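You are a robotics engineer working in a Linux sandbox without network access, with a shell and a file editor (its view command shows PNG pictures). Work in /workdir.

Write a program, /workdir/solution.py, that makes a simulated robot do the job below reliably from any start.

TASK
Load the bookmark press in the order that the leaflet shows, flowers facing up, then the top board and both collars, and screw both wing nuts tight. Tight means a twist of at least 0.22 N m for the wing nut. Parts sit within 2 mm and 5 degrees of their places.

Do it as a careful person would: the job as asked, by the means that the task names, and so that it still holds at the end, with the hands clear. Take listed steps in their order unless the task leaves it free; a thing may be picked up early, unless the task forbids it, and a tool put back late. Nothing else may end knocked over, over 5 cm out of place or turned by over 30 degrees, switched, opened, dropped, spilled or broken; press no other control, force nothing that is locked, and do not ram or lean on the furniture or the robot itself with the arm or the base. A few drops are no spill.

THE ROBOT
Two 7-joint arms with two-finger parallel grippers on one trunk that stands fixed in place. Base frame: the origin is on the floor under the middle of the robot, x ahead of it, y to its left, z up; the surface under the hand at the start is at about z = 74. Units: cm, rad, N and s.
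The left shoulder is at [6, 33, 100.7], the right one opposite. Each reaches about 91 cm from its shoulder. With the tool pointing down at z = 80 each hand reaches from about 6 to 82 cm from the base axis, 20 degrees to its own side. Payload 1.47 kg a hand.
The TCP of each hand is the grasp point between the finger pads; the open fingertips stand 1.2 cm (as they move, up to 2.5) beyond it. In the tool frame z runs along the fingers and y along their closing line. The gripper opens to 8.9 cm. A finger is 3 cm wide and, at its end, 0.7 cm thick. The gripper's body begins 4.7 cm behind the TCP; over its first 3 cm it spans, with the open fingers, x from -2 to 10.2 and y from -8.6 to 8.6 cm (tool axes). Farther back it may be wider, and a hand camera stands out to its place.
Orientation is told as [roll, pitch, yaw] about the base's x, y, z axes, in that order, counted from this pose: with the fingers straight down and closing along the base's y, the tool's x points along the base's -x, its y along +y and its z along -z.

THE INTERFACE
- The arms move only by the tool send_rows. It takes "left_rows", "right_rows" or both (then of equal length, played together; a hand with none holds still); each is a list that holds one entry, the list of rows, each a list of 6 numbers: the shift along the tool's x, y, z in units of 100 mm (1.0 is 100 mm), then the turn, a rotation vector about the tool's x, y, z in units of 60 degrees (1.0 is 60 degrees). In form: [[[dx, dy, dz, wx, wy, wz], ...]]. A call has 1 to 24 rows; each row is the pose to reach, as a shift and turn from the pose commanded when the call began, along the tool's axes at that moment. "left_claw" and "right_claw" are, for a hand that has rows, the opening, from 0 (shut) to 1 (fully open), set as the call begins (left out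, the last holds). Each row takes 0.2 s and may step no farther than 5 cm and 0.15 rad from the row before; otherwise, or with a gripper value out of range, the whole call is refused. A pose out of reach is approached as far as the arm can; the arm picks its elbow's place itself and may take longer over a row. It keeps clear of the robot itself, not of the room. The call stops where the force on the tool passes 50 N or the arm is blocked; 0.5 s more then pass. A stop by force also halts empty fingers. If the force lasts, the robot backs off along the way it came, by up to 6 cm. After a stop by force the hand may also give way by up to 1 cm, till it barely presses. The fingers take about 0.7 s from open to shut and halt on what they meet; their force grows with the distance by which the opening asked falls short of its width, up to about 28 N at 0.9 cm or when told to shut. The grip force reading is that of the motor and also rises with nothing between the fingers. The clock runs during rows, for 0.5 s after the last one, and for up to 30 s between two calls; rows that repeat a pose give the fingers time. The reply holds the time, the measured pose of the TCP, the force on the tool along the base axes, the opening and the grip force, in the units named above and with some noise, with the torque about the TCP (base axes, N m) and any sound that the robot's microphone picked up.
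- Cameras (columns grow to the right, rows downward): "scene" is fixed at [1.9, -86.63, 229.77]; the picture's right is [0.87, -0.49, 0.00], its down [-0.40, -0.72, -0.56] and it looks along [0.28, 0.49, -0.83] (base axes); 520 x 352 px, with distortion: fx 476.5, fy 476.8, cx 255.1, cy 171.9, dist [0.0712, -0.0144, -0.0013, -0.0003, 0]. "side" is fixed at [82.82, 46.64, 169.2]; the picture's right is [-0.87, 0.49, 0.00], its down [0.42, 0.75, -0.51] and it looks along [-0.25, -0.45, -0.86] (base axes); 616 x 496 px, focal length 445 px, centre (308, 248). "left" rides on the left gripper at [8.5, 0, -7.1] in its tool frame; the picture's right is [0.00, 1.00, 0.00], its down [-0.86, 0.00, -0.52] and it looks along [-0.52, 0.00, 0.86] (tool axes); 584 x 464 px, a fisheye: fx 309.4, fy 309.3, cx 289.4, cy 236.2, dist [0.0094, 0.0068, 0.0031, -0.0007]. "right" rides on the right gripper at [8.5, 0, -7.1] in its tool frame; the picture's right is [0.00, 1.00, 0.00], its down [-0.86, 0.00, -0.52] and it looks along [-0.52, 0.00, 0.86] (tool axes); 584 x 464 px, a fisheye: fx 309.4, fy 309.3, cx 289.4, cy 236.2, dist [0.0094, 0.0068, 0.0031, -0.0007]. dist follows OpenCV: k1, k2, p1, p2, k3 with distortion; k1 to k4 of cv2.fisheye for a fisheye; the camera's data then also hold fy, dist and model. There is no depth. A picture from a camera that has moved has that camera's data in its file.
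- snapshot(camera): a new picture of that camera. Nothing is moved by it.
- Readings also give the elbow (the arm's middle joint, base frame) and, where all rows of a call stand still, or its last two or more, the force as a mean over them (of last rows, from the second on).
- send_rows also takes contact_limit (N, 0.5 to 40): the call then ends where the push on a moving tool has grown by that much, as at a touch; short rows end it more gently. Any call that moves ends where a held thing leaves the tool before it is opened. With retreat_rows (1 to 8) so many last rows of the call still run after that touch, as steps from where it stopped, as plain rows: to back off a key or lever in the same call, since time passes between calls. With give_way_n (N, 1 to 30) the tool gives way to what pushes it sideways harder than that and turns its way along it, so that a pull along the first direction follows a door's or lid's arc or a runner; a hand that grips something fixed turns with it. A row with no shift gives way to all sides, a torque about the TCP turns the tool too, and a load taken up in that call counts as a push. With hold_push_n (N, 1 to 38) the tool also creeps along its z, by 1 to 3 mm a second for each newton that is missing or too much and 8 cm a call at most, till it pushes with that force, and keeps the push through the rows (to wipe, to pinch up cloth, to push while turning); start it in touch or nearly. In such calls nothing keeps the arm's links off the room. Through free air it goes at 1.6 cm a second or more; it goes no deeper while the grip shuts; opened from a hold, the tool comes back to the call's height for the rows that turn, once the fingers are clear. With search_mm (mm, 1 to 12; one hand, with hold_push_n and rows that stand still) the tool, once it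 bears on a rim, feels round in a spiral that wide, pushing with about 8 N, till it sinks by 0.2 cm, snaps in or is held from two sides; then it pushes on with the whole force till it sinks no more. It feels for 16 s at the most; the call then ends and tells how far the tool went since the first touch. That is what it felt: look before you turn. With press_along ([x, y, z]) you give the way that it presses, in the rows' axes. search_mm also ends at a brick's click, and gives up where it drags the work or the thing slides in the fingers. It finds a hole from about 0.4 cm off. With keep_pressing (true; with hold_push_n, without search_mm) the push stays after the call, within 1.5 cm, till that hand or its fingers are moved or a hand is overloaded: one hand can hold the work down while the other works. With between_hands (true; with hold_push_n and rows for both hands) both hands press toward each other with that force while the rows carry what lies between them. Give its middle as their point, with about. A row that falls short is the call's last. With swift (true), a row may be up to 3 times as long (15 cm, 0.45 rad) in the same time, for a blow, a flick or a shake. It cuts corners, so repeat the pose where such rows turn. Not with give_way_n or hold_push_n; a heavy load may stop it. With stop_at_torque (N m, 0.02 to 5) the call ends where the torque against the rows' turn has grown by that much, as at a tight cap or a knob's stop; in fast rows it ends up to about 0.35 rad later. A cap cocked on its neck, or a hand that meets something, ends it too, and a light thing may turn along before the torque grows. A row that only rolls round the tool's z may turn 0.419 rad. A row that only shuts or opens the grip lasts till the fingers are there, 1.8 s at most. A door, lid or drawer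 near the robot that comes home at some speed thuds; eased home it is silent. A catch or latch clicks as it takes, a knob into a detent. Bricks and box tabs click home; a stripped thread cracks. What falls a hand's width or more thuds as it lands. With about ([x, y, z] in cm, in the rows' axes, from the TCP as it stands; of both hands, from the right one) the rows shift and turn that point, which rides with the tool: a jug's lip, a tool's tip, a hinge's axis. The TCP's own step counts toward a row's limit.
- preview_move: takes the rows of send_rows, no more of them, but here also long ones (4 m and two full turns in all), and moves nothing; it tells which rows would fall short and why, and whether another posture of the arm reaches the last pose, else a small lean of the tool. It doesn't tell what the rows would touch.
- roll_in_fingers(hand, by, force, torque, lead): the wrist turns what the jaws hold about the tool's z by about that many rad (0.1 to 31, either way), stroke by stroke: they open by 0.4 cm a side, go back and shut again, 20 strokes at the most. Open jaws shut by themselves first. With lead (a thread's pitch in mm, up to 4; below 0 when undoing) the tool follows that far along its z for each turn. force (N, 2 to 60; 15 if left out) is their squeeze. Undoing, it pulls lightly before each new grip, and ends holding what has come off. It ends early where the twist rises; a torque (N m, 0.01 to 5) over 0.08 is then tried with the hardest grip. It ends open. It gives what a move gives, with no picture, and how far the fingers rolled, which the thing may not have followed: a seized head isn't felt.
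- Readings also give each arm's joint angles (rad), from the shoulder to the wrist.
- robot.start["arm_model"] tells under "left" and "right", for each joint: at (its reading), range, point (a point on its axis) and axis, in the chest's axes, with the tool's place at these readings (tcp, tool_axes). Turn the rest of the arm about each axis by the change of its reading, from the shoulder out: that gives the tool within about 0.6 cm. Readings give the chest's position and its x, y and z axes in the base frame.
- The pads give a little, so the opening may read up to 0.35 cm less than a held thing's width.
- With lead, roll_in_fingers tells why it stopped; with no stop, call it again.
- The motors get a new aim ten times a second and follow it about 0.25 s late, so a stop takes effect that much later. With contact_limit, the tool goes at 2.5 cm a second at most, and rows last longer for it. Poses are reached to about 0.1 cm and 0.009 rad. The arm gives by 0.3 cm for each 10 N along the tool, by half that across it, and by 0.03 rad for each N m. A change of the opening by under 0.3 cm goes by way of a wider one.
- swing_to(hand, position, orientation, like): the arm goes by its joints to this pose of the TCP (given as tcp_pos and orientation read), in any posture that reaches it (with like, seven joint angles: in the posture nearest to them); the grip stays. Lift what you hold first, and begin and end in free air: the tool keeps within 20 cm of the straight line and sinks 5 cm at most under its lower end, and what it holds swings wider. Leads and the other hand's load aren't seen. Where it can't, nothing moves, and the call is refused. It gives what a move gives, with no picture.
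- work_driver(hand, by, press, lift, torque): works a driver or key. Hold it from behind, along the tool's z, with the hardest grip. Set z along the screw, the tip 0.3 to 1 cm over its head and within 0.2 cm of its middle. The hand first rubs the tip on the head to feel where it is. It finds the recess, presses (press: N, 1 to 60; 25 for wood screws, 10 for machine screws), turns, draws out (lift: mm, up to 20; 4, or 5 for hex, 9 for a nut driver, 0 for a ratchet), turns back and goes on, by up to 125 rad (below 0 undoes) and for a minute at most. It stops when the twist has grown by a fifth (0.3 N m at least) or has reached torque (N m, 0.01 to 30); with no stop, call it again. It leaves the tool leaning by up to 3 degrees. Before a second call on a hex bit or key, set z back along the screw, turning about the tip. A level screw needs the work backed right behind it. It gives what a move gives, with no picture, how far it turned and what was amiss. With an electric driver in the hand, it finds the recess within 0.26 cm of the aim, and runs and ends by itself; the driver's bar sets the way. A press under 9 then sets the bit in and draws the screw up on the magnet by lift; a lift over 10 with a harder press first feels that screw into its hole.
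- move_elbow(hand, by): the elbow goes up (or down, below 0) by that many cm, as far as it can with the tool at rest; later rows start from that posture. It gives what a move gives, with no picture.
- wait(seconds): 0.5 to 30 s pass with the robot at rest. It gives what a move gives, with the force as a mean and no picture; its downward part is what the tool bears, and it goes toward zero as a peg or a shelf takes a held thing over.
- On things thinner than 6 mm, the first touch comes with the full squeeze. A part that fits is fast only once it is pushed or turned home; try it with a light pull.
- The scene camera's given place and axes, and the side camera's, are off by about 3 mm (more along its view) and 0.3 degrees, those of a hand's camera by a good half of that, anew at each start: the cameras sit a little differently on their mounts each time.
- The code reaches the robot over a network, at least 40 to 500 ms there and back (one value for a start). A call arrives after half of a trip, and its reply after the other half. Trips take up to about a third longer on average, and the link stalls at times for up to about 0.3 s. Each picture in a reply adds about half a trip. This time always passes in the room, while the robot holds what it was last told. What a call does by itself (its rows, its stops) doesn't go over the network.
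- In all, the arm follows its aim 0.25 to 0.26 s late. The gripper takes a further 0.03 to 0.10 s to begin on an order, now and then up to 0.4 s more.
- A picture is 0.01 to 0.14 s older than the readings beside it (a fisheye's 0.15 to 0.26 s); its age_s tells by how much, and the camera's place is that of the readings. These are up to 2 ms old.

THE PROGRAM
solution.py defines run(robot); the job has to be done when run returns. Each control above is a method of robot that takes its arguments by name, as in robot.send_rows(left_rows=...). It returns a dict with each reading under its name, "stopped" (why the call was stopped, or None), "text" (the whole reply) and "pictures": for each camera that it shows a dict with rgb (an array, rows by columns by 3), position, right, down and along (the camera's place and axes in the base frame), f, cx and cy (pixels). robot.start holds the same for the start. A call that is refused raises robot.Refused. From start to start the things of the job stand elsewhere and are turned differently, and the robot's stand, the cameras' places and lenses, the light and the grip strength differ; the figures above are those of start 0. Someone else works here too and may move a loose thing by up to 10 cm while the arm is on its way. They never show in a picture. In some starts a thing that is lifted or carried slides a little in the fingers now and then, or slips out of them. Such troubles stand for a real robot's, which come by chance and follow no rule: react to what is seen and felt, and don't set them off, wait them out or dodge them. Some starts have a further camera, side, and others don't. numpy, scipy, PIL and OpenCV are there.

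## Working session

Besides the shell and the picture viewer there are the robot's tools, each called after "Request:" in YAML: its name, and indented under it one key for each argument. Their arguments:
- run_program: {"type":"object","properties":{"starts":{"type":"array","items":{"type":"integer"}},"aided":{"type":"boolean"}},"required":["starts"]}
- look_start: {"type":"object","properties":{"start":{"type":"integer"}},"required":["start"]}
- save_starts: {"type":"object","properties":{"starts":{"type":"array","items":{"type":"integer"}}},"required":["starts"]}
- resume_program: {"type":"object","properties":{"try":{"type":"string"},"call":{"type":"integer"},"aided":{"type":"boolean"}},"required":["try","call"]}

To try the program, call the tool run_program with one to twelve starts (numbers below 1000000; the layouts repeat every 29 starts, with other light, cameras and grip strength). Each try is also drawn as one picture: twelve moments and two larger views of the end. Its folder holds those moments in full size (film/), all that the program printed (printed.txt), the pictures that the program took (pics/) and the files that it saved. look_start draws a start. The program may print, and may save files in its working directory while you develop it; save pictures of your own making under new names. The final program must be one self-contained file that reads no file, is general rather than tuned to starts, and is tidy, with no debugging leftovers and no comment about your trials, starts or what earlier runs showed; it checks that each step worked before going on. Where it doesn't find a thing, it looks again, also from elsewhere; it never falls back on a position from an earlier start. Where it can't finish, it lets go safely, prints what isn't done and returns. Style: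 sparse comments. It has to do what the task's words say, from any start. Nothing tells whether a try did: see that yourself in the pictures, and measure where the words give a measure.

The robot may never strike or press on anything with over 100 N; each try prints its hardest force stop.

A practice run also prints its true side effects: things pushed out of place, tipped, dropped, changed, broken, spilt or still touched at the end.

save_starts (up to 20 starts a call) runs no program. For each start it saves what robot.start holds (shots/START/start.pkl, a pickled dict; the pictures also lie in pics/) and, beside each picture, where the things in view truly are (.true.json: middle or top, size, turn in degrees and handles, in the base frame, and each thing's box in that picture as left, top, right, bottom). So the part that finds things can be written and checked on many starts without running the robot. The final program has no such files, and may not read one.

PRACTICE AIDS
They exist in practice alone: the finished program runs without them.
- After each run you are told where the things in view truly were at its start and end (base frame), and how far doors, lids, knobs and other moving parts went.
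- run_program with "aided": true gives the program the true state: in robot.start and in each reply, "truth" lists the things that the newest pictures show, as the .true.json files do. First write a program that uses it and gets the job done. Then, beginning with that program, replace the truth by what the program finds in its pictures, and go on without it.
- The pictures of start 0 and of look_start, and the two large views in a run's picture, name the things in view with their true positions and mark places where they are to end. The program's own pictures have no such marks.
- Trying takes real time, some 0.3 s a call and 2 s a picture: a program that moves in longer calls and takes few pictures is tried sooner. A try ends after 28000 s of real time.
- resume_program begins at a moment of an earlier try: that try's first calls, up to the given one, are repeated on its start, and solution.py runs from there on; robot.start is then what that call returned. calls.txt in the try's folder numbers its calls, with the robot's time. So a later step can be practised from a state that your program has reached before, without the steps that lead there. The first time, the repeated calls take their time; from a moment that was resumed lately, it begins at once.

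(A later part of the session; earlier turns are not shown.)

```bash
cd /workdir && sed -n 480,820p src/d_job.py
```

```text
                arm.go(goal * self.base.pose.inv() * arm.aim, stride=0.5)
                arm.set_jaws(FULL_OPENING)
                self.adopt_base(goal)
                arm.rise(8)
                self.locate_press(arm)
        raise Trouble("the studs are out of reach")

    def sight_tip(self, view, end):
        tip = spot_tip(view, self.tip(end))
        if tip is not None:
            self.base.pose = self.base.pose.moved(tip - self.tip(end))
        return tip is not None

    def sight_press(self, view):
        """Measures the press anew, first by its uppermost part and then by its studs. False if it isn't there."""
        lid = refine([view], self.lid(), FLAT, (9, 7, 5, 4, 3, 2, 2))
        debug("lid", lid.kind, self.lid().pose.local(lid.pose.p), wrap(lid.pose.yaw - self.base.pose.yaw), support(view, lid), plate_kind(view, lid.pose, lid.size[2]))  #DBG
        if edge_share(view, lid) < 0.6 or not looks_like(view, lid):
            debug_draw(view, lid, "lid")  #DBG
            return False
        before = self.base.pose  #DBG
        ends = [[-STUD_X, 0, 0], [STUD_X, 0, 0]]
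        if norm(lid.pose.at(ends) - self.lid().pose.at(ends)).max() > 0.25:
            self.adopt_base(lid.pose)
        near = np.sign(self.base.pose.local(view.camera.p)[0])
        if norm((view.camera.p - self.tip(near))[:2]) < 4:
            self.sight_tip(view, near)
        if not self.on_stud[-1] + self.on_stud[1]:
            studs = refine([view], Thing("studs", self.base.pose), vec(0.1, 0.1, 0.005, 0.001, 0.001, 0.01), (4, 3, 3, 2, 2))
            debug("studs", before.local(studs.pose.at(ends)) - ends, support(view, studs))  #DBG
            self.adopt_base(studs.pose)
        return True

    def overlook(self, arm, aside=0.0):
        """A picture along the press, with the camera over one of its studs or that far to the side."""
        poses = []
        for back, side, turn in grid([0, 4, 8], [-aside, aside], [0, np.pi]):
            p = self.base.pose.at([0.3 * aside * np.cos(turn), side, STUD_TOP + 4.5 + 0.5 * aside])
            poses.append(pointing_down(p - back * heading(arm.bearing(p)), self.base.pose.yaw + turn))
        self.travel(arm, min(poses, key=lambda pose: 99 * (not arm.reaches(pose.p, pose.R))
                             + norm(pose.p - arm.aim.p) + 20 * turn_between(pose, arm.aim)))
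        view = arm.look()
        if arm.held:
            view.hide(Thing(arm.held.kind, view.tool * arm.held.pose).body(9, 0.2))
        return view

    def locate_press(self, arm):
        """Looks at the press, past any part in the hand, and searches for it if it has been moved."""
        view = self.overlook(arm, 12.0 if arm.held and not arm.held.small else 0.0)
        if not (self.sight_press(view) or self.spot_base(view)):
            if arm.held:
                self.restage(arm)
            self.find_base()

    # ---- plates

    def stack(self, arm):
        """Slips the held plate over the studs and lets it go on the stack. False if it needs a new grip."""
        kind, located = arm.held.kind, False
        for _ in range(6):
            seat = arm.held and self.seat_for(arm, kind, arm.held.pose)
            if not seat:
                break
            on_base, before = self.base.pose.inv() * seat, arm.held.pose
            self.arrive(arm, seat.raised_to(TIP_Z + 0.9) * before.inv())
            view = arm.look()
            if not self.in_hand(arm, view):
                break
            if norm(arm.held.pose.p - before.p) > 0.25 or turn_between(arm.held.pose, before) > 0.03:
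                continue
            aligned = self.sight_tip(view, np.sign(self.base.pose.local(view.camera.p)[0])) or located
            if aligned and self.thread_on(arm, self.base.pose * on_base):
                arm.let_go(6.8)
                if not self.landed(arm, kind):
                    raise Lost(seat.p)
                return True
            self.locate_press(arm)
            located = True
        return False

    def thread_on(self, arm, seat):
        """Lowers the plate down the studs. False, with the plate clear of them, if it catches."""
        before = arm.held.pose
        over, entered = (seat.raised_to(TIP_Z + gap) * before.inv() for gap in (0.5, -1.5))
        if norm((over.p - arm.aim.p)[:2]) + 9 * turn_between(over, arm.aim) > 0.3:
            arm.go(over.moved(0.3 * UP), stride=1)
        caught = arm.feel_to(over, entered, limit=2.5)
        self.in_hand(arm, arm.look())
        change = before.inv() * arm.held.pose
        if caught or norm(rotvec(change.R)) > 0.04 or abs(change.p[2]) > 0.5:
            debug("caught", (arm.pose * arm.held.pose).p[2] - TIP_Z, change.p, rotvec(change.R))  #DBG
            arm.go(over.moved(1.5 * UP), stride=1)
            return False
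        lowest = min(arm.pose.at(finger_corners(arm.opening))[:, 2].min() - 0.1, (arm.pose * arm.held.pose).p[2])
        arm.feel_to(arm.aim.moved((seat.p[2] - lowest) * UP))
        return True

    def landed(self, arm, kind):
        """Whether such a plate is now seen on top of the stack."""
        self.layers.append(kind)
        if any(self.sight_press(self.overlook(arm, aside)) for aside in (0, 4)):
            return True
        self.layers.pop()
        return False

    # ---- collars and nuts

    def on_tip(self, arm, end, twist, held):
        """The upright tool's pose when the part that it holds at `held` rests on the stud's tip."""
        R = pointing_down(self.tip(end), arm.bearing(self.tip(end)) + twist).R
        return Pose(self.tip(end) - R @ held, R)

    def look_at_stud(self, arm, end):
        tool = self.on_tip(arm, end, 0.0, vec(7.5, 0, 4.1))
        self.arrive(arm, tool)
        return arm.look()

    def touch_stud(self, arm, end, twist, depth):
        """Lowers the held part onto the stud, by `depth` at most. Gives the tool's pose at the tip, or None."""
        for _ in range(3):
            if not arm.held or not self.can_fit(arm, end):
                break
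            view = self.look_at_stud(arm, end)
            if not self.in_hand(arm, view):
                break
            if not self.sight_tip(view, end):
                self.locate_press(arm)
                continue
            tool = self.on_tip(arm, end, twist, arm.held.pose.p)
            arm.go(tool.moved(1.3 * UP), tool.moved(0.5 * UP), stride=2)
            if not self.in_hand(arm, arm.look()):
                break
            tool = self.on_tip(arm, end, twist, arm.held.pose.p)
            arm.feel_to(tool.moved(0.3 * UP), tool.moved(-depth * UP), limit=3)
            debug("touch", arm.held.kind, arm.pose.p - tool.p)  #DBG
            if arm.pose.p[2] > tool.p[2] - 0.12:
                arm.wriggle()
                debug("wriggled", arm.pose.p - tool.p)  #DBG
            return tool
        return None

    def can_fit(self, arm, end):
        tool = self.on_tip(arm, end, 0.0, vec(0, 0, 4))
        return arm.reaches(tool.p, tool.R, 0.3)

    def free_stud(self, arm):
        """The stud that the held part is to go on."""
        seat = self.seat_for(arm, arm.held.kind, arm.held.pose)
        return seat and int(np.sign(self.base.pose.local(seat.p)[0]))

    def stud_is_at(self, end, p):
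        """The press slides with a part that is on its stud."""
        self.base.pose = self.base.pose.moved((p - self.tip(end)) * [1, 1, 0])

    def fit_collar(self, arm):
        end, depth = self.free_stud(arm), TIP_Z - self.top
        for _ in range(4):
            tool = end and self.touch_stud(arm, end, 0.0, depth + 0.1)
            if not tool:
                break
            if 0.3 < tool.p[2] - arm.pose.p[2] < depth - 0.2:
                arm.feel_to(arm.aim.raised_to(tool.p[2] - depth - 0.1), limit=3)
            if tool.p[2] - arm.pose.p[2] > depth - 0.6:
                self.stud_is_at(end, arm.pose.at(arm.held.pose.p))
                arm.let_go(4)
                if not self.collar_landed(arm, end):
                    raise Lost(self.tip(end))
                return True
            arm.go(tool.moved(1.3 * UP), stride=1)
        return False

    def collar_landed(self, arm, end):
        """Whether a collar is now seen round the stud."""
        arm.go(arm.aim.raised_to(TIP_Z + 4.1))
        for _ in range(2):
            view = self.look_at_stud(arm, end)
            found = self.sight_tip(view, end)
            seat = self.base.pose * Pose([end * STUD_X, 0, self.top - TABLE])
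            collar = refine([view], Thing("collar", seat), FLAT, (5, 4, 3, 2, 2))
            debug("collar landed", found, collar.pose.p - seat.p, support(view, collar))  #DBG
            if found and norm(collar.pose.p - seat.p) < 0.25 and support(view, collar).get(0, 0) > 0.6:
                self.on_stud[end].append("collar")
                return True
            debug_draw(view, collar, "collar")  #DBG
            self.locate_press(arm)
        return False

    def fit_nut(self, arm):
        """Starts the held nut on a stud, where it has caught when half a turn draws it down, and screws it tight."""
        end = self.free_stud(arm)
        for _ in range(4):
            tool = end and self.touch_stud(arm, end, np.pi / 2, 0.5)
            if not tool:
                break
            arm.roll(np.pi, 0.14, hold_push_n=4, stop_at_torque=0.15)
            debug("nut sunk", arm.pose.p - tool.p)  #DBG
            if 0.13 < tool.p[2] - arm.pose.p[2] < 0.6:
                nut, arm.held = Thing("nut", arm.pose * arm.held.pose), None
                self.on_stud[end].append("nut")
                self.screw_down(arm, end, nut)
                self.tighten(arm, end, nut)
                return True
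            arm.roll(-np.pi, 0.14)
            arm.go(tool.moved(1.3 * UP), stride=1)
        return False

    def take_wings(self, arm, end, nut):
        """Lets go of the nut, turns back if the wrist needs room, and shuts the fingers on the wings, just over the hub."""
        for again in (False, True, True):
            arm.go(Pose(arm.pose.p, arm.aim.R))
            arm.roll(-np.pi * (arm.twist(arm.aim.p, arm.aim.R) < -0.7), 0.41, pause=3, opening=7.0)
            view = arm.look()
            guess = Thing("nut", nut.pose * level(0, 0, 0, again * wing_yaw(view, nut)))
            seen = refine([view], guess, vec(0.3, 0.3, 0.005, 0.001, 0.001, 0.3), (7, 6, 5, 4, 3, 2, 2))
            debug("nutfit", seen.pose.p, seen.pose.p - nut.pose.p, "dyaw", wrap(seen.pose.yaw - nut.pose.yaw, np.pi), support(view, seen))  #DBG
            if support(view, seen).get(0, 0) > 0.6:
                nut.pose = seen.pose
            self.stud_is_at(end, nut.pose.p)
            head = arm.aim.yaw + wrap(nut.pose.yaw - arm.aim.yaw, np.pi)
            arm.go(pointing_down(nut.pose.p + (HUB_TOP + fingertip(0.3) + 0.3) * UP, head))
            arm.set_jaws(0)
            if 0.05 < arm.opening < 0.6:
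                return
        self.on_stud[end].pop()
        arm.set_jaws(7.0)
        raise Lost(nut.pose.p)

    def turn_nut(self, arm, nut, angle, step, **options):
        """Turns the nut, and counts how far down the thread it has gone."""
        before = arm.pose.yaw
        arm.roll(angle, step, **options)
        turned = wrap(before - arm.pose.yaw - angle / 2) + angle / 2
        nut.pose = level(*nut.pose.p[:2], nut.pose.p[2] - PITCH * turned / (2 * np.pi), arm.pose.yaw)

    def screw_down(self, arm, end, nut):
        """Runs the nut down to its collar by half turns."""
        for _ in range(20):
            self.take_wings(arm, end, nut)
            if nut.pose.p[2] < self.top + SIZE["collar"][2] + 0.02:
                return
            room = arm.twist(arm.aim.p, arm.aim.R) + 2.4
            self.turn_nut(arm, nut, min(np.pi, room), 0.14, hold_push_n=8, stop_at_torque=0.08)
            debug("STROKE z", nut.pose.p[2], "by hand", arm.pose.p[2] - fingertip(arm.opening) - HUB_TOP, arm.reply["stopped"])  #DBG
            if arm.reply["stopped"] and nut.pose.p[2] < self.top + SIZE["collar"][2] + 0.1:
                return self.take_wings(arm, end, nut)
        raise Trouble("a wing nut binds on its stud")

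    def tighten(self, arm, end, nut):
        """Turns the nut on in small steps. A push down and toward its middle keeps the press from turning along."""
        inward, twists = -4 * end * self.base.pose.R[:, 0], [0.0]
        while len(twists) < 50 and np.mean(twists[-2:]) < TIGHT and sum(t > 0.2 for t in twists) < 10:
            if arm.twist(arm.aim.p, arm.aim.R) < -2.0:
                self.take_wings(arm, end, nut)
            for push in (8, 16, 25, 25) if arm.reading("ft_force")[2] < 15 else ():
                arm.bear_down(push, inward * push / 25)
            self.turn_nut(arm, nut, 0.12 if twists[-1] > 0.1 or len(twists) < 3 else 0.3, 0.05, hold_push_n=25)
            moving = arm.reading("wrist_torque")[2]  #DBG
            arm.bear_down(25, inward)
            twists.append(arm.reading("wrist_torque")[2])
            debug("TIGHT", len(twists), twists[-1], moving, "F", self.base.pose.R.T @ arm.reading("ft_force") * [end, 1, 1], "z", nut.pose.p[2], "by hand", arm.pose.p[2] - fingertip(arm.opening) - HUB_TOP, "op", arm.opening)  #DBG
        arm.go(Pose(arm.pose.p, arm.aim.R))
        arm.set_jaws(7.0)
        arm.rise(4)
        debug("base before", self.base.pose.p, np.degrees(self.base.pose.yaw))  #DBG
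        self.locate_press(arm)
        debug("base after", self.base.pose.p, np.degrees(self.base.pose.yaw))  #DBG
        if np.mean(twists[-3:]) < 0.28:
            raise Trouble("a wing nut would not tighten")
        self.nuts[end] = arm, self.base.pose.inv() * nut.pose

    def retighten(self):
        """Tries the first nut again, for the second one may have eased it."""
        end, (arm, place) = next(iter(self.nuts.items()))
        nut = Thing("nut", self.base.pose * level(end * STUD_X, 0, place.p[2], place.yaw))
        head = arm.bearing(nut.pose.p) + 0.8
        self.arrive(arm, pointing_down(nut.pose.p + 5.5 * UP, head + wrap(nut.pose.yaw - head, np.pi)))
        self.take_wings(arm, end, nut)
        self.tighten(arm, end, nut)

    # ---- all of it

    def fell_into_place(self, kind, where):
        ends = [end for end in (-1, 1) if norm((where - self.tip(end))[:2]) < 1 and not self.on_stud[end]]
        if kind == "collar":
            return any(self.collar_landed(self.active, end) for end in ends)
        return kind != "nut" and norm((where - self.base.pose.p)[:2]) < 1 and self.landed(self.active, kind)

    def install(self, kind):
        fit = {"collar": self.fit_collar, "nut": self.fit_nut}.get(kind, self.stack)
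        for _ in range(8):
            try:
                if self.active.held:
                    self.restage(self.active)
                self.draw_press_near()
                if fit(self.fetch(kind)):
                    debug("DONE", kind)  #DBG
                    return
            except Unreached:
                debug("UNREACHED", kind)  #DBG
                continue
            except Lost as lost:
                debug("LOST", kind, lost.args[0])  #DBG
                if self.fell_into_place(kind, lost.args[0]):
                    return
                self.search(kind, lost.args[0])
        raise Trouble(f"the {kind} would not go on")

    def withdraw(self):
        """Puts down what is still held and takes the hand away."""
        arm = self.active
        with contextlib.suppress(Trouble, Lost, Unreached):
            if arm.held:
                self.restage(arm)
        if not arm.held:
            arm.set_jaws(max(arm.opening, 5.0))
            arm.rise(4)
        self.travel(arm, arm.home)


def run(robot):
    job = debug_start(Job(robot))
    steps = list(ORDER + ("collar", "collar", "nut", "nut"))
    try:
        job.survey()
        while steps:
            job.install(steps[0])
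            steps.pop(0)
        job.retighten()
    except (Trouble, Unreached, robot.Refused) as trouble:
        print(f"Not done: {', '.join(steps)} ({trouble})")
    job.withdraw()
```

```bash
cd /workdir && cat src/b_see.py
```

```text
# ---------------------------------------------------------------- seeing


class View:
    """A hand camera's picture. `fix` is that camera's mounting error, shared by its views."""

    def __init__(self, picture, fix, tool, opening):
        self.rgb, self.fix, self.tool = picture["rgb"].astype(np.float32), fix, tool
        u, _, v = np.linalg.svd(np.array([picture[k] for k in ("right", "down", "along")], float).T)
        self.given = Pose(picture["position"], u @ v)
        self.focal = vec(picture["f"], picture.get("fy", picture["f"]))
        self.centre = vec(picture["cx"], picture["cy"])
        self.lens = np.r_[np.array(picture["dist"])[3::-1], 1]
        rows, cols = np.indices(self.rgb.shape[:2])
        self.free = (np.hypot(cols - self.centre[0], rows - self.centre[1]) < 325).astype(np.uint8)
        self.free = cv2.copyMakeBorder(self.free[3:-3, 3:-3], 3, 3, 3, 3, cv2.BORDER_CONSTANT, value=0)
        inner, tip = opening / 2, fingertip(opening)
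        self.hide(tool.at(grid([-2, 2], [-4, 0, 4], [-4.4, -6])))
        for side in (-1, 1):
            self.hide(tool.at(grid([-1.65, 1.65], [side * (inner - 0.1), side * (inner + 1.1)], [tip, tip - 4.5])))
            knuckle = grid([-1.7, 1.7], [side * inner, side * (inner + 2.0)], [tip - 3.9])
            self.hide(tool.at(np.r_[knuckle, grid([-1.7, 1.7], [side * 2.5, side * 7.5], [-5.0, -6.0])]))

    @property
    def camera(self):
        return self.given * Pose(self.fix[:3], rot(*self.fix[3:]))

    def pixel(self, points):
        q = self.camera.local(points)
        r = np.hypot(q[..., 0], q[..., 1]) + 1e-9
        angle = np.minimum(np.arctan2(r, q[..., 2]), 1.5)
        return q[..., :2] * (angle * np.polyval(self.lens, angle ** 2) / r)[..., None] * self.focal + self.centre

    def hide(self, points):
        cv2.fillConvexPoly(self.free, cv2.convexHull(self.pixel(points).round().astype(np.int32)), 0)

    def read(self, image, pixels):
        pixels = pixels.astype(np.float32)
        return cv2.remap(image, pixels[..., 0], pixels[..., 1], cv2.INTER_LINEAR)

    def sees(self, points):
        return self.read(self.free, self.pixel(points)[None])[0] > 0

    def colours(self, points):
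        """Log colours at those of the points that are in sight."""
        return np.log(self.read(self.rgb, self.pixel(points)[None])[0][self.sees(points)] + 10)


def line(a, b, count):
    a, b = np.array(a, float), np.array(b, float)
    return a + (b - a) * ((np.arange(count) + 0.5) / count)[:, None], np.tile((b - a) / norm(b - a), (count, 1))


def arc(x, z, radius, count, middle=0.0, span=2 * np.pi):
    a = middle + span * ((np.arange(count) + 0.5) / count - 0.5)
    return np.c_[x + radius * np.cos(a), radius * np.sin(a), 0 * a + z], np.c_[-np.sin(a), np.cos(a), 0 * a]


def flanks(x, low, high, radius, eye, count):
    side = radius * heading(np.arctan2(eye[1], eye[0] - x) + np.pi / 2)
    return [line(vec(x, 0, low) + s * side, vec(x, 0, high) + s * side, count) for s in (-1, 1)]


def outline(kind, eye):
    """A part's edges as seen from `eye`, in its own axes: features of (points, tangents)."""
    if kind == "tip":
        return [arc(0, 0, TIP_R, 20)]
    if kind == "studs":
        return [arc(x, STUD_TOP, TIP_R, 16) if abs(eye[0] - x) + abs(eye[1]) < 0.45 * (eye[2] - STUD_TOP)
                else join(flanks(x, STUD_TOP - 1.6, STUD_TOP - 0.1, STUD_R, eye, 10)) for x in (-STUD_X, STUD_X)]
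    length, width, height = SIZE[kind]
    facing = np.arctan2(eye[1], eye[0])
    if kind == "rest":
        return [join([line([x + d, y - 4, height], [x + d, y + 4, height], 8)
                      for x in (-RAIL_X, RAIL_X) for d in (-0.38, 0.38)]) for y in SLOTS]
    if kind == "collar":
        return [arc(0, height, 1.0, 32), arc(0, height, 0.35, 14)]
    if kind == "nut":
        hub = [arc(0, HUB_TOP, HUB_R, 20, s * np.pi / 2, 2.4) for s in (-1, 1)]
        foot = [arc(0, 0, HUB_R, 5, facing + s * 0.7, 0.6) for s in (-1, 1)]
        wings = [[line([s * 0.7, y, 1.2], [s * 1.2, y, 2.0], 3) for y in (-0.15, 0.15)]
                 + [line([s * 1.2, y, 2.05], [s * 1.8, y, 2.0], 4) for y in (-0.15, 0.15)] for s in (-1, 1)]
        return [join(hub), join(foot)] + [join(w) for w in wings]
    bevel = 0.05 * (height > 1)
    x, y = length / 2 - bevel, width / 2 - bevel
    features = []
    for s in (-1, 1):
        for a, b, count, outside in (([-x + 0.3, s * y], [x - 0.3, s * y], 32, s * eye[1] > y),
                                     ([s * x, -y + 0.3], [s * x, y - 0.3], 14, s * eye[0] > x)):
            z = height / 2 if outside and height < 1 else height - bevel / 2
            features.append(line(a + [z], b + [z], count))
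    if kind == "base":
        return features + outline("studs", eye)
    return features + [arc(s * STUD_X, height, HOLE_R, 12) for s in (-1, 1)]


def join(features):
    return tuple(np.concatenate(part) for part in zip(*features))


def match_edges(view, thing, reach, faintest=0.03):
    """Searches `reach` pixels across each edge. Gives points, pixel errors, their gradients and features."""
    features = outline(thing.kind, thing.pose.local(view.camera.p))
    label = np.concatenate([np.full(len(f[0]), i) for i, f in enumerate(features)])
    local, tangents = join(features)
    points = thing.pose.at(local)
    pixels = view.pixel(points)
    slope = np.stack([view.pixel(points + 0.01 * axis) - pixels for axis in np.eye(3)], -1) / 0.01
    along = np.einsum("nij,nj->ni", slope, tangents @ thing.pose.R.T)
    along /= norm(along)[:, None] + 1e-9
    across = along[:, ::-1] * [1, -1]
    steps = np.arange(-reach - 1, reach + 1.01, 0.5)
    probes = pixels[:, None] + across[:, None] * steps[:, None]
    profile = sum(view.read(view.rgb, probes + k * along[:, None]) for k in (-0.8, 0, 0.8)) / 3
    strength = norm(tint((profile[:, 2:] - profile[:, :-2]) / (profile.mean(1, keepdims=True) + 25)))
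    a, b, c = strength[:, :-2], strength[:, 1:-1], strength[:, 2:]
    peaks = np.sqrt(b) * (b >= a) * (b > c) * np.exp(-0.8 * (steps[2:-2] / reach) ** 2)
    pick = np.arange(len(points)), peaks.argmax(1)
    error = steps[2:-2][pick[1]] + 0.25 * (a - c)[pick] / np.minimum((a - 2 * b + c)[pick], -1e-6)
    error[(b[pick] < faintest) | (peaks[pick] == 0)] = 99
    seen = view.read(view.free, probes[:, [0, len(steps) // 2, -1]]).all(1)
    return points[seen], error[seen], np.einsum("ni,nij->nj", across, slope)[seen], label[seen]


def tint(change):
    """Weighs a relative change of colour: hue counts for more than brightness, which the wood grain varies."""
    return 1.4 * (change - 0.55 * change.mean(-1, keepdims=True))


def support(view, thing):
    """For each feature in sight, the share of it that the picture bears out."""
    _, error, _, label = match_edges(view, thing, 3, 0.055)
    return {i: np.mean(abs(error[label == i]) < 1.1) for i in set(label) if (label == i).sum() > 4}


def pose_rows(points, gradient, pose):
    return np.c_[gradient @ pose.R, np.cross(points - pose.p, gradient) @ pose.R]


def weights(error, reach):
    return (abs(error) < 50) / (1 + (error / (0.25 * reach)) ** 2) / 0.6 ** 2


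FLAT = vec(9, 9, 0.01, 0.001, 0.001, 1)
LOOSE = vec(9, 9, 1, 0.3, 0.1, 1)


def refine(views, thing, slack=FLAT, reaches=(7, 7, 5, 4, 3, 2, 2)):
    """Fits the part's pose to the pictures; `slack` is how far it may be off along and about its own axes."""
    thing, total = Thing(thing.kind, thing.pose, thing.score), np.zeros(6)
    for reach in reaches:
        points, error, gradient, _ = join([match_edges(view, thing, reach) for view in views])
        rows, w = pose_rows(points, gradient, thing.pose), weights(error, reach)
        stiffness = np.diag(1 / slack ** 2)
        step = np.linalg.solve(rows.T * w @ rows + stiffness + np.eye(6), rows.T * w @ error - stiffness @ total)
        thing.pose, total = thing.pose * Pose(step[:3], rot(*step[3:])), total + step
    return thing


def calibrate(views, things):
    """Adjusts both cameras' mounting errors together with the poses of level parts."""
    fixes = list({id(v.fix): v.fix for v in views}.values())
    slot = {id(f): 6 * i for i, f in enumerate(fixes + things)}
    slack = np.r_[np.tile([0.3] * 3 + [0.004] * 3, len(fixes)), np.tile(FLAT / 3, len(things))]
    total = np.r_[np.concatenate(fixes), np.zeros(6 * len(things))]
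    for reach in (8, 7, 6, 5, 4, 3, 3, 2, 2, 2):
        lhs, rhs = np.diag(1 / slack ** 2), -total / slack ** 2
        for view, thing in itertools.product(views, things):
            points, error, gradient, _ = match_edges(view, thing, reach)
            rows = np.c_[-pose_rows(points, gradient, view.camera), pose_rows(points, gradient, thing.pose)]
            index = np.r_[slot[id(view.fix)] + np.arange(6), slot[id(thing)] + np.arange(6)]
            w = weights(error, reach)
            lhs[np.ix_(index, index)] += rows.T * w @ rows
            rhs[index] += rows.T * w @ error
        steps = np.linalg.solve(lhs, rhs).reshape(-1, 6)
        total += steps.ravel()
        for fix, step in zip(fixes, steps):
            fix += step
        for thing, step in zip(things, steps[len(fixes):]):
            thing.pose = thing.pose * Pose(step[:3], rot(*step[3:]))


class Plan:
    """A picture redrawn from above at height z, as a field of edge directions."""
    PAD = 45

    def __init__(self, view, z, cell, soft):
        self.z, self.cell = z, cell
        eye = view.camera.p
        span = min(48.0, 2.0 * (eye[2] - z))
        low, high = np.maximum(eye[:2] - span, [15, -75]), np.minimum(eye[:2] + span, [108, 75])
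        x, y = np.meshgrid(*(np.arange(a, b, cell) for a, b in zip(low, high)))
        self.points = np.stack([x, y, 0 * x + z], -1)
        pixels = view.pixel(self.points)
        seen = view.read(view.free, pixels) * (norm(self.points[..., :2] - eye[:2]) < span)
        self.seen = cv2.erode(seen, np.ones((3, 3))) > 0
        image = cv2.GaussianBlur(view.read(cv2.GaussianBlur(view.rgb, (0, 0), 0.6), pixels), (0, 0), 0.7)
        image = tint(np.log(image + 25))
        slope = (cv2.Sobel(image, -1, 0, 1) - 1j * cv2.Sobel(image, -1, 1, 0)) / 8
        field = (slope ** 2).sum(-1) / ((abs(slope) ** 2).sum(-1) + soft ** 2) * self.seen
        self.field = [np.pad(cv2.GaussianBlur(part.astype(np.float32), (0, 0), 0.6), self.PAD)
                      for part in (field.real, field.imag)]

    def response(self, points, tangents):
        """How well a feature fits at each place of the plan."""
        rows, cols = self.seen.shape
        total = np.zeros((rows, cols), np.float32)
        for (j, i), (x, y) in zip(np.rint(points[:, :2] / self.cell).astype(int) + self.PAD, tangents[:, :2]):
            c, s = (part[i:i + rows, j:j + cols] for part in self.field)
            total += cv2.addWeighted(c, x * x - y * y, s, 2 * x * y, 0)
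        return np.maximum(total / len(points), 0) + 0.03

    def candidates(self, features, yaws, floor, apart):
        """The places and yaws at which all the features fit, best first."""
        maps = np.array([np.prod([self.response(p @ rot(0, 0, yaw).T, t @ rot(0, 0, yaw).T) for p, t in features], 0)
                         for yaw in yaws])
        best = maps.max(0) ** (1 / len(features))
        peaks = (best > floor) & (best == cv2.dilate(best, np.ones((int(apart / self.cell) | 1,) * 2)))
        found = [(best[i, j], self.points[i, j], yaws[maps[:, i, j].argmax()]) for i, j in np.argwhere(peaks)]
        return sorted(found, key=lambda f: -f[0])[:16]


def rectangle(kind):
    x, y = SIZE[kind][0] / 2, SIZE[kind][1] / 2
    return ([line([-x, s * y, 0], [x, s * y, 0], 14) for s in (-1, 1)]
            + [line([s * x, -y, 0], [s * x, y, 0], 6) for s in (-1, 1)])


def hues(colours):
    """Green and blue against red."""
    return colours[..., 1] - colours[..., 0], colours[..., 2] - colours[..., 0]


def plate_kind(view, pose, height):
    """Tells the plates apart by their flowers and colour; None where the picture doesn't show it."""
    face, middle, rims = (view.colours(pose.at(grid(np.linspace(-x, x, 40), ys, [height])))
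                          for x, ys in ((7.5, np.linspace(-2, 2, 11)), (3, [-0.5, 0, 0.5]), (3, [-2.3, 2.3])))
    if len(face) < 300 or min(len(middle), len(rims)) < 40:
        return None
    green, blue = hues(face)
    if np.mean((green < -0.25) & (blue > green + 0.35)) > 0.1:
        return "white"
    leaves = np.mean((green > 0.05) & (blue < green - 0.25))
    if np.percentile(blue, 40) > -0.3 and np.mean(blue < green - 0.3) > 0.03:
        return "pink" if leaves > 0.11 else "blue"
    if leaves > 0.11:
        return "pink"
    if np.median(middle[:, 1]) < np.median(rims[:, 1]) - 0.35:
        return "board"
    if np.median(face[:, 0]) > np.log(255):
        return None
    return "felt" if np.median(blue) > -0.45 else "card"


def quality(view, thing, hidden=0):
    """The share of the part's outline that the picture bears out; 0 if more than `hidden` features are unseen."""
    shares = list(support(view, thing).values())
    if len(shares) < len(outline(thing.kind, UP)) - hidden:
        return 0.0
    return float(np.mean(shares))


def borne_out(view, plate):
    return quality(view, plate, hidden=2) > 0.75 and min(support(view, plate).values()) > 0.25


def lay_flat(views, thing):
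    """Refits a plate as lying level, if it nearly does so on the table or on a rest."""
    for z in (TABLE, TABLE + RAIL_TOP):
        if abs(thing.pose.p[2] - z) < 0.5 and thing.pose.tilt < 0.2:
            flat = Thing(thing.kind, level(*thing.pose.p[:2], z, thing.pose.yaw), thing.score)
            flat = refine(views, flat, FLAT, (5, 4, 3, 2, 2))
            misfit = [np.minimum(abs(join([match_edges(v, t, 3) for v in views])[1]), 1.5).mean() for t in (flat, thing)]
            if misfit[0] < misfit[1] + 0.08:
                return flat
    return thing


def fit_plate(view, guess):
    """The plate that lies about as the guess does, of whatever kind its face shows; None if there is none."""
    guess = refine([view], guess, LOOSE, (4, 4, 3, 3, 2, 2))
    kind = quality(view, guess) > 0.7 and plate_kind(view, guess.pose, guess.size[2])
    if not kind:
        return None
    plate = Thing(kind, guess.pose * Pose([0, 0, guess.size[2] - SIZE[kind][2]]))
    plate = lay_flat([view], refine([view], plate, LOOSE, (4, 3, 3, 2, 2)))
    plate.score = quality(view, plate)
    whole = plate.score > 0.8 and min(support(view, plate).values()) > 0.3
    return plate if whole and -0.7 < plate.pose.p[2] - TABLE < 8 else None


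def spot_plates(view):
    plan, found = Plan(view, TABLE + 1.6, 0.3, 0.07), []
    for score, p, yaw in plan.candidates(rectangle("card"), np.arange(60) * np.pi / 60, 0.24, 2.5):
        shapes = [("card", 0)] + [("board", roll) for roll in either_way(0.3) if score > 0.35]
        fits = (fit_plate(view, Thing(kind, level(*p, yaw) * Pose([0, 0, -SIZE[kind][2]], rot(roll, 0, 0))))
                for kind, roll in shapes)
        found += itertools.islice(filter(None, fits), 1)
    return distinct(found)


def spot_fallen(views, kind, about):
    """Plates of that kind round about a place, however they lie."""
    found = []
    for view in views:
        places = Plan(view, TABLE + 2, 0.3, 0.07).candidates(rectangle(kind), np.arange(60) * np.pi / 60, 0.12, 1.8)
        for (_, p, yaw), roll in itertools.product(places, (0, 0.55, -0.55)):
            if norm((p - about)[:2]) < 16:
                guess = Thing(kind, level(*p, yaw) * Pose([0, 0, -0.4], rot(roll, 0, 0)))
                plate = refine(views, guess, vec(9, 9, 2, 0.4, 0.2, 1), (16, 14, 12, 10, 8, 6, 4, 3, 2))
                plate.score = np.mean([quality(other, plate, 3) for other in views])
                if plate.score > 0.65:
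                    found.append(plate)
    found = [lay_flat(views, plate) for plate in distinct(found, coincide)]
    return [plate for plate in found if sum(looks_like(view, plate) for view in views) > len(views) / 2]


def looks_like(view, plate):
    """False if the face is that of another kind of plate. Bare wood and card look alike, and at times felt."""
    alike = {"base": ("card",), "card": ("felt",), "felt": ("card",)}.get(plate.kind, ())
    return plate_kind(view, plate.pose, plate.size[2]) in (plate.kind, None, *alike)


def spot_press(view, kind="base", z=TABLE):
    """The press, by its uppermost part, which is of that kind and has its underside at z."""
    plan, found = Plan(view, z + SIZE[kind][2], 0.3, 0.07), []
    for _, p, yaw in plan.candidates(rectangle(kind), np.arange(60) * np.pi / 60, 0.24, 2.5):
        top = refine([view], Thing(kind, level(*p[:2], z, yaw)), FLAT, (5, 4, 3, 3, 2, 2))
        studs = 1.0 if kind == "board" else quality(view, Thing("studs", top.pose.raised_to(TABLE)), 1)
        top.score = (2 * edge_share(view, top) + studs) / 3
        if top.score > 0.75 and looks_like(view, top):
            found.append(top)
    return distinct(found)


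def edge_share(view, plate):
    """How well the picture bears out a plate's sides and ends, of which one may be out of sight."""
    shares = [share for feature, share in support(view, plate).items() if feature < 4]
    return float(np.mean(shares)) if len(shares) > 2 else 0.0


def spot_tip(view, expected, reach=0.45):
    """Where the bright tip of a stud is, seen from above; None if it isn't near the expected place."""
    shifts = grid(*[np.arange(-reach, reach + 0.01, 0.03)] * 2, [0])
    disc, rim = (view.read(view.rgb, view.pixel(expected + shifts[:, None] + ring)).min(-1) for ring in
                 (np.r_[arc(0, 0, 0.16, 10)[0], arc(0, 0, 0.06, 3)[0]], arc(0, 0, 0.275, 16)[0]))
    score = np.log((np.percentile(disc, 20, axis=1) + 20) / (np.percentile(rim, 75, axis=1) + 20))
    tip = refine([view], Thing("tip", Pose(expected + shifts[score.argmax()])), FLAT, (2, 2, 2))
    debug("tip", tip.pose.p - expected, score.max(), quality(view, tip))  #DBG
    return tip.pose.p if score.max() > 0.15 and score.max() + quality(view, tip) > 0.8 else None


def wing_yaw(view, nut):
    """The yaw at which the most grey lies where the tops of the wings would be."""
    tops = np.array([[s * x, 0, z] for s in (-1, 1) for x, z in ((0.9, 1.6), (1.1, 1.9), (1.35, 2.1), (1.6, 2.05))])
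    yaws = np.arange(45) * np.pi / 45
    points = np.array([(Pose(nut.pose.p, nut.pose.R @ rot(0, 0, nut_yaw))).at(tops) for nut_yaw in yaws])
    blue = np.log(view.read(view.rgb, view.pixel(points)) + 10) @ vec(-0.7, 0, 1)
    return yaws[blue.mean(1).argmax()]


def small_kind(view, p):
    """Whether the ring round `p` is brass or steel, as against what lies about it."""
    ring, about = view.colours(p + arc(0, 0, 0.52, 16)[0]), view.colours(p + arc(0, 0, 2.3, 24)[0])
    if len(ring) < 12 or len(about) < 12:
        return None
    green, blue = hues(np.median(ring, 0))
    table_green, table_blue = hues(np.median(about, 0))
    if not (-0.55 < table_green < -0.03 and table_blue < -0.15):
        return None
    if np.median(ring[:, :2]) > np.log(255):
        return "glare"
    if blue - green < table_blue - table_green - 0.12 or (green > table_green + 0.1 and blue < green - 0.3):
        return "collar"
    return "nut" if blue > table_blue + 0.2 and blue > -0.45 else None


def spot_small(view):
    plan, found = Plan(view, TABLE + 0.95, 0.12, 0.1), []
    for kind, radius in (("collar", 1.0), ("nut", HUB_R)):
        rings = [arc(0, 0, radius, 8, a, np.pi / 2) for a in np.arange(4) * np.pi / 2] + [arc(0, 0, 0.33, 8)]
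        for score, p, _ in plan.candidates(rings, [0], 0.3, 1.5):
            if small_kind(view, p) in (kind, "glare"):
                part = Thing(kind, level(*p[:2], TABLE))
                if kind == "nut":
                    part.pose = level(*p[:2], TABLE, wing_yaw(view, part))
                part = refine([view], part, FLAT, (3, 3, 2, 2))
                part.score = score + 0.3 * quality(view, part)
                if part.score > 0.55:
                    found.append(part)
    return distinct(found)


def same_place(a, b):
    return a.small == b.small and norm((a.pose.p - b.pose.p)[:2]) < (1.5 if a.small else 3.5)


def coincide(a, b):
    return norm(a.pose.p - b.pose.p) < 0.8 and abs(wrap(a.pose.yaw - b.pose.yaw, np.pi)) < 0.06


def distinct(things, same=same_place):
    """Keeps the best of those that claim the same place."""
    kept = []
    for thing in sorted(things, key=lambda t: -t.score):
        if not any(same(thing, other) for other in kept):
            kept.append(thing)
    return kept


def spot_rests(views, plates):
    """The rests under the plates that lie on rails."""
    rests = []
    for plate in plates:
        if abs(plate.pose.p[2] - TABLE - RAIL_TOP) < 0.15 and plate.pose.tilt < 0.02:
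            for y in SLOTS:
                rest = Thing("rest", (plate.pose * Pose([0, -y, 0])).raised_to(TABLE))
                slots = rest.pose.at(grid([0], SLOTS, [RAIL_TOP]))
                shares = [support(view, rest) for view in views]
                rest.score = sum(2.0 if min(norm(p.pose.p - slot) for p in plates) < 0.8
                                 else np.mean([s[i] for s in shares if i in s] or [0]) for i, slot in enumerate(slots))
                rests.append(rest)
    kept = []
    for rest in sorted(rests, key=lambda t: -t.score):
        if rest.score > 4.5 and all(norm(rest.pose.p - other.pose.p) > 27 for other in kept):
            kept.append(rest)
    return kept


def spot_leaflet(views):
    """The middle of the leaflet's lower edge: a long step from wood to white paper."""
    cell = 0.5
    x, y = np.meshgrid(np.arange(60, 105, cell), np.arange(-65, 65, cell))
    white, count = np.zeros(x.shape), np.full(x.shape, 0.1)
    for view in views:
        pixels = view.pixel(np.stack([x, y, 0 * x + TABLE], -1))
        seen = view.read(view.free, pixels)
        white += seen * (hues(np.log(view.read(view.rgb, pixels) + 10))[1] > -0.33)
        count += seen
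    best = (0.5, None)
    for yaw in np.linspace(-0.3, 0.3, 21):
        kernel = np.zeros((111, 111))
        for xs, ys, weight in (([0.5, 1], np.arange(-20.5, 21, cell), 1), ([-0.5, -1], np.arange(-20.5, 21, cell), -0.7),
                               ([0.5, 1], [-24, -23, -22, 22, 23, 24], -0.3)):
            index = np.rint(level(0, 0, 0, yaw).at(grid(xs, ys, [0]))[:, 1::-1] / cell).astype(int) + 55
            np.add.at(kernel, tuple(index.T), weight / len(index))
        score = cv2.filter2D(white / count, -1, kernel, borderType=cv2.BORDER_CONSTANT)
        if score.max() > best[0]:
            best = score.max(), level(x.flat[score.argmax()], y.flat[score.argmax()], TABLE, yaw)
    return best[1]
```

```bash
cd /workdir && ls runs/016_start123 | head -50; grep -n -i -E "drag|fetch|DONE|LOST|searched|Not done|restage|UNREACH" runs/016_start123/log.txt | cut -c1-260 | tail -50; cat dev/x_drop.py; ls dev; cat dev/build.py
```

```text
calls.txt
film
film.png
log.txt
looks.pkl
pics
printed.txt
solution.py
33:[31] fetch felt [ 73.751 -24.873  75.196] right True cost 0.000 skew 0.000 [0.    0.    1.885]
52:[46] DONE felt
53:[46] fetch pink [ 58.632 -18.615  75.208] right True cost 0.000 skew 0.000 [0.    0.    1.885]
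72:[61] DONE pink
73:[61] fetch card [ 66.205 -21.756  75.2  ] right True cost 0.000 skew 0.000 [0.    0.    1.885]
92:[76] DONE card
93:[76] fetch white [61.306 37.046 75.197] left True cost 0.000 skew 0.000 [0.    0.    1.885]
114:[93] DONE white
115:[93] fetch card [53.144 37.919 75.208] left True cost 0.000 skew 0.000 [0.    0.    1.885]
135:[109] DONE card
136:[109] fetch blue [ 51.06  -15.48   75.224] left True cost 0.000 skew 0.000 [-0.    -0.     1.885]
155:[124] DONE blue
156:[124] fetch felt [69.427 36.201 75.188] left True cost 0.000 skew 0.000 [0.    0.    1.885]
176:[140] DONE felt
177:[140] drag board [81.531 22.626 78.522] 0.213 -16.000 9.000 3.927 0.000 0.650 0.000 left [75.118  0.262 74.   ] 1.568
182:[145] LOST board [81.531 22.626 78.522]
194:[166] searched board [(array([83.322, 26.03 , 74.445]), np.float64(0.2655676126088708), 0.9739583333333334), (array([81.442, 22.553, 78.604]), np.float64(0.20836280232573764), 0.8214285714285715)]
195:[166] drag board [81.442 22.553 78.604] 0.208 -16.000 9.000 3.927 0.000 0.650 0.000 left [75.019  0.189 74.   ] 1.567
201:[172] LOST board [81.442 22.553 78.604]
213:[193] searched board [(array([83.308, 26.011, 74.471]), np.float64(0.25389399299285775), 0.9895833333333334), (array([81.568, 22.771, 78.299]), np.float64(0.19469489823264946), 0.8320932539682541)]
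214:[193] drag board [81.568 22.771 78.299] 0.195 -16.000 9.000 3.927 0.000 0.650 0.000 left [75.187  0.407 74.   ] 1.570
220:[199] LOST board [81.568 22.771 78.299]
243:[240] searched board [(array([83.131, 25.885, 74.816]), np.float64(0.2663414594085046), 0.984375)]
244:[240] drag board [83.131 25.885 74.816] 0.266 -6.000 5.000 3.927 6.500 0.350 0.000 left [81.405 16.612 74.   ] 1.856
253:[249] LOST board [81.405 16.612 74.   ]
257:[255] searched board [(array([80.779, 18.678, 75.189]), np.float64(0.00011493137739074001), np.float64(0.7506613756613755))]
258:[255] fetch board [80.779 18.678 75.189] left False cost 1.800 skew 0.000 [0.    0.444 1.874]
263:[260] LOST board [80.779 18.678 75.189]
267:[266] searched board [(array([80.716, 18.677, 74.819]), np.float64(0.14658539400409323), np.float64(0.8497850529100529))]
268:[266] fetch board [80.716 18.677 74.819] left False cost 3.300 skew 0.000 [-0.047  0.444  2.388]
273:[271] drag board [80.657 18.745 74.85 ] 0.256 0.000 3.000 4.320 6.500 0.350 0.000 left [80.15  16.101 74.   ] 1.818
282:[280] LOST board [80.15  16.101 74.   ]
286:[286] searched board [(array([80.061, 17.94 , 74.814]), np.float64(0.12444165591812481), np.float64(0.8357308201058201))]
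287:[286] fetch board [80.061 17.94  74.814] left False cost 2.850 skew 0.000 [-0.071  0.444  2.287]
292:[291] LOST board [80.061 17.94  74.814]
296:[297] searched board [(array([80.066, 17.926, 74.82 ]), np.float64(0.1486147246977669), np.float64(0.8060515873015873))]
297:[297] fetch board [80.066 17.926 74.82 ] left False cost 2.850 skew 0.000 [-0.071  0.444  2.287]
302:[302] LOST board [80.066 17.926 74.82 ]
306:[308] searched board [(array([80.056, 17.914, 74.833]), np.float64(0.15305439450332414), np.float64(0.8353174603174603))]
_RNG = {}
def _start_no():
    import re
    m = re.search(r'start(\d+)', os.getcwd())
    return int(m.group(1)) if m else 1
_fetch = Job.fetch
def fetch(self, kind):
    arm = _fetch(self, kind); key = (len(self.layers), str(self.on_stud)); n = _start_no()
    rng = _RNG.setdefault('rng', np.random.default_rng(n))
    if n % 2 == 0 and key not in _RNG:
        _RNG[key] = 1
        if rng.random() < (0.5 if arm.held.small else 0.35):
            seat = self.seat_for(arm, kind, arm.held.pose)
            goal = seat.raised_to(TIP_Z + 0.9) * arm.held.pose.inv(); way = [arm.aim]
            for c in self.route(arm, goal): way += arm.steps(way[-1], c, 2)
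            way = way[1:max(2, int(rng.uniform(.25, 1) * len(way)))]
            arm.play(way); debug('INJECT', kind, (arm.pose * arm.held.pose).p, 'base', self.base.pose.local((arm.pose * arm.held.pose).p))
            arm.set_jaws(8.8); arm.set_jaws(0)
    return arm
Job.fetch = fetch
ba0.py
build.py
cam.py
collect.py
common.py
data.py
debug.py
ed.py
kin.py
looks.py
mini.py
mont.py
plan.py
tl.sh
x_dead.py
x_drop.py
x_nut1.py
x_tight.py
yaw.py
import sys,glob,re
src=''.join(open(f).read() for f in sorted(glob.glob('/workdir/src/*.py')))
if 'final' in sys.argv:
    src=''.join(l for l in src.splitlines(True) if '#DBG' not in l).replace('debug_start(Job(robot))','Job(robot)')
    assert 'debug' not in src
else:
    src+=open('/workdir/dev/debug.py').read()
    for f in sys.argv[1:]: src+='\n'+open(f).read()
open('/workdir/solution.py','w').write(src); compile(src,'s','exec'); print(src.count('\n'),'lines')
```

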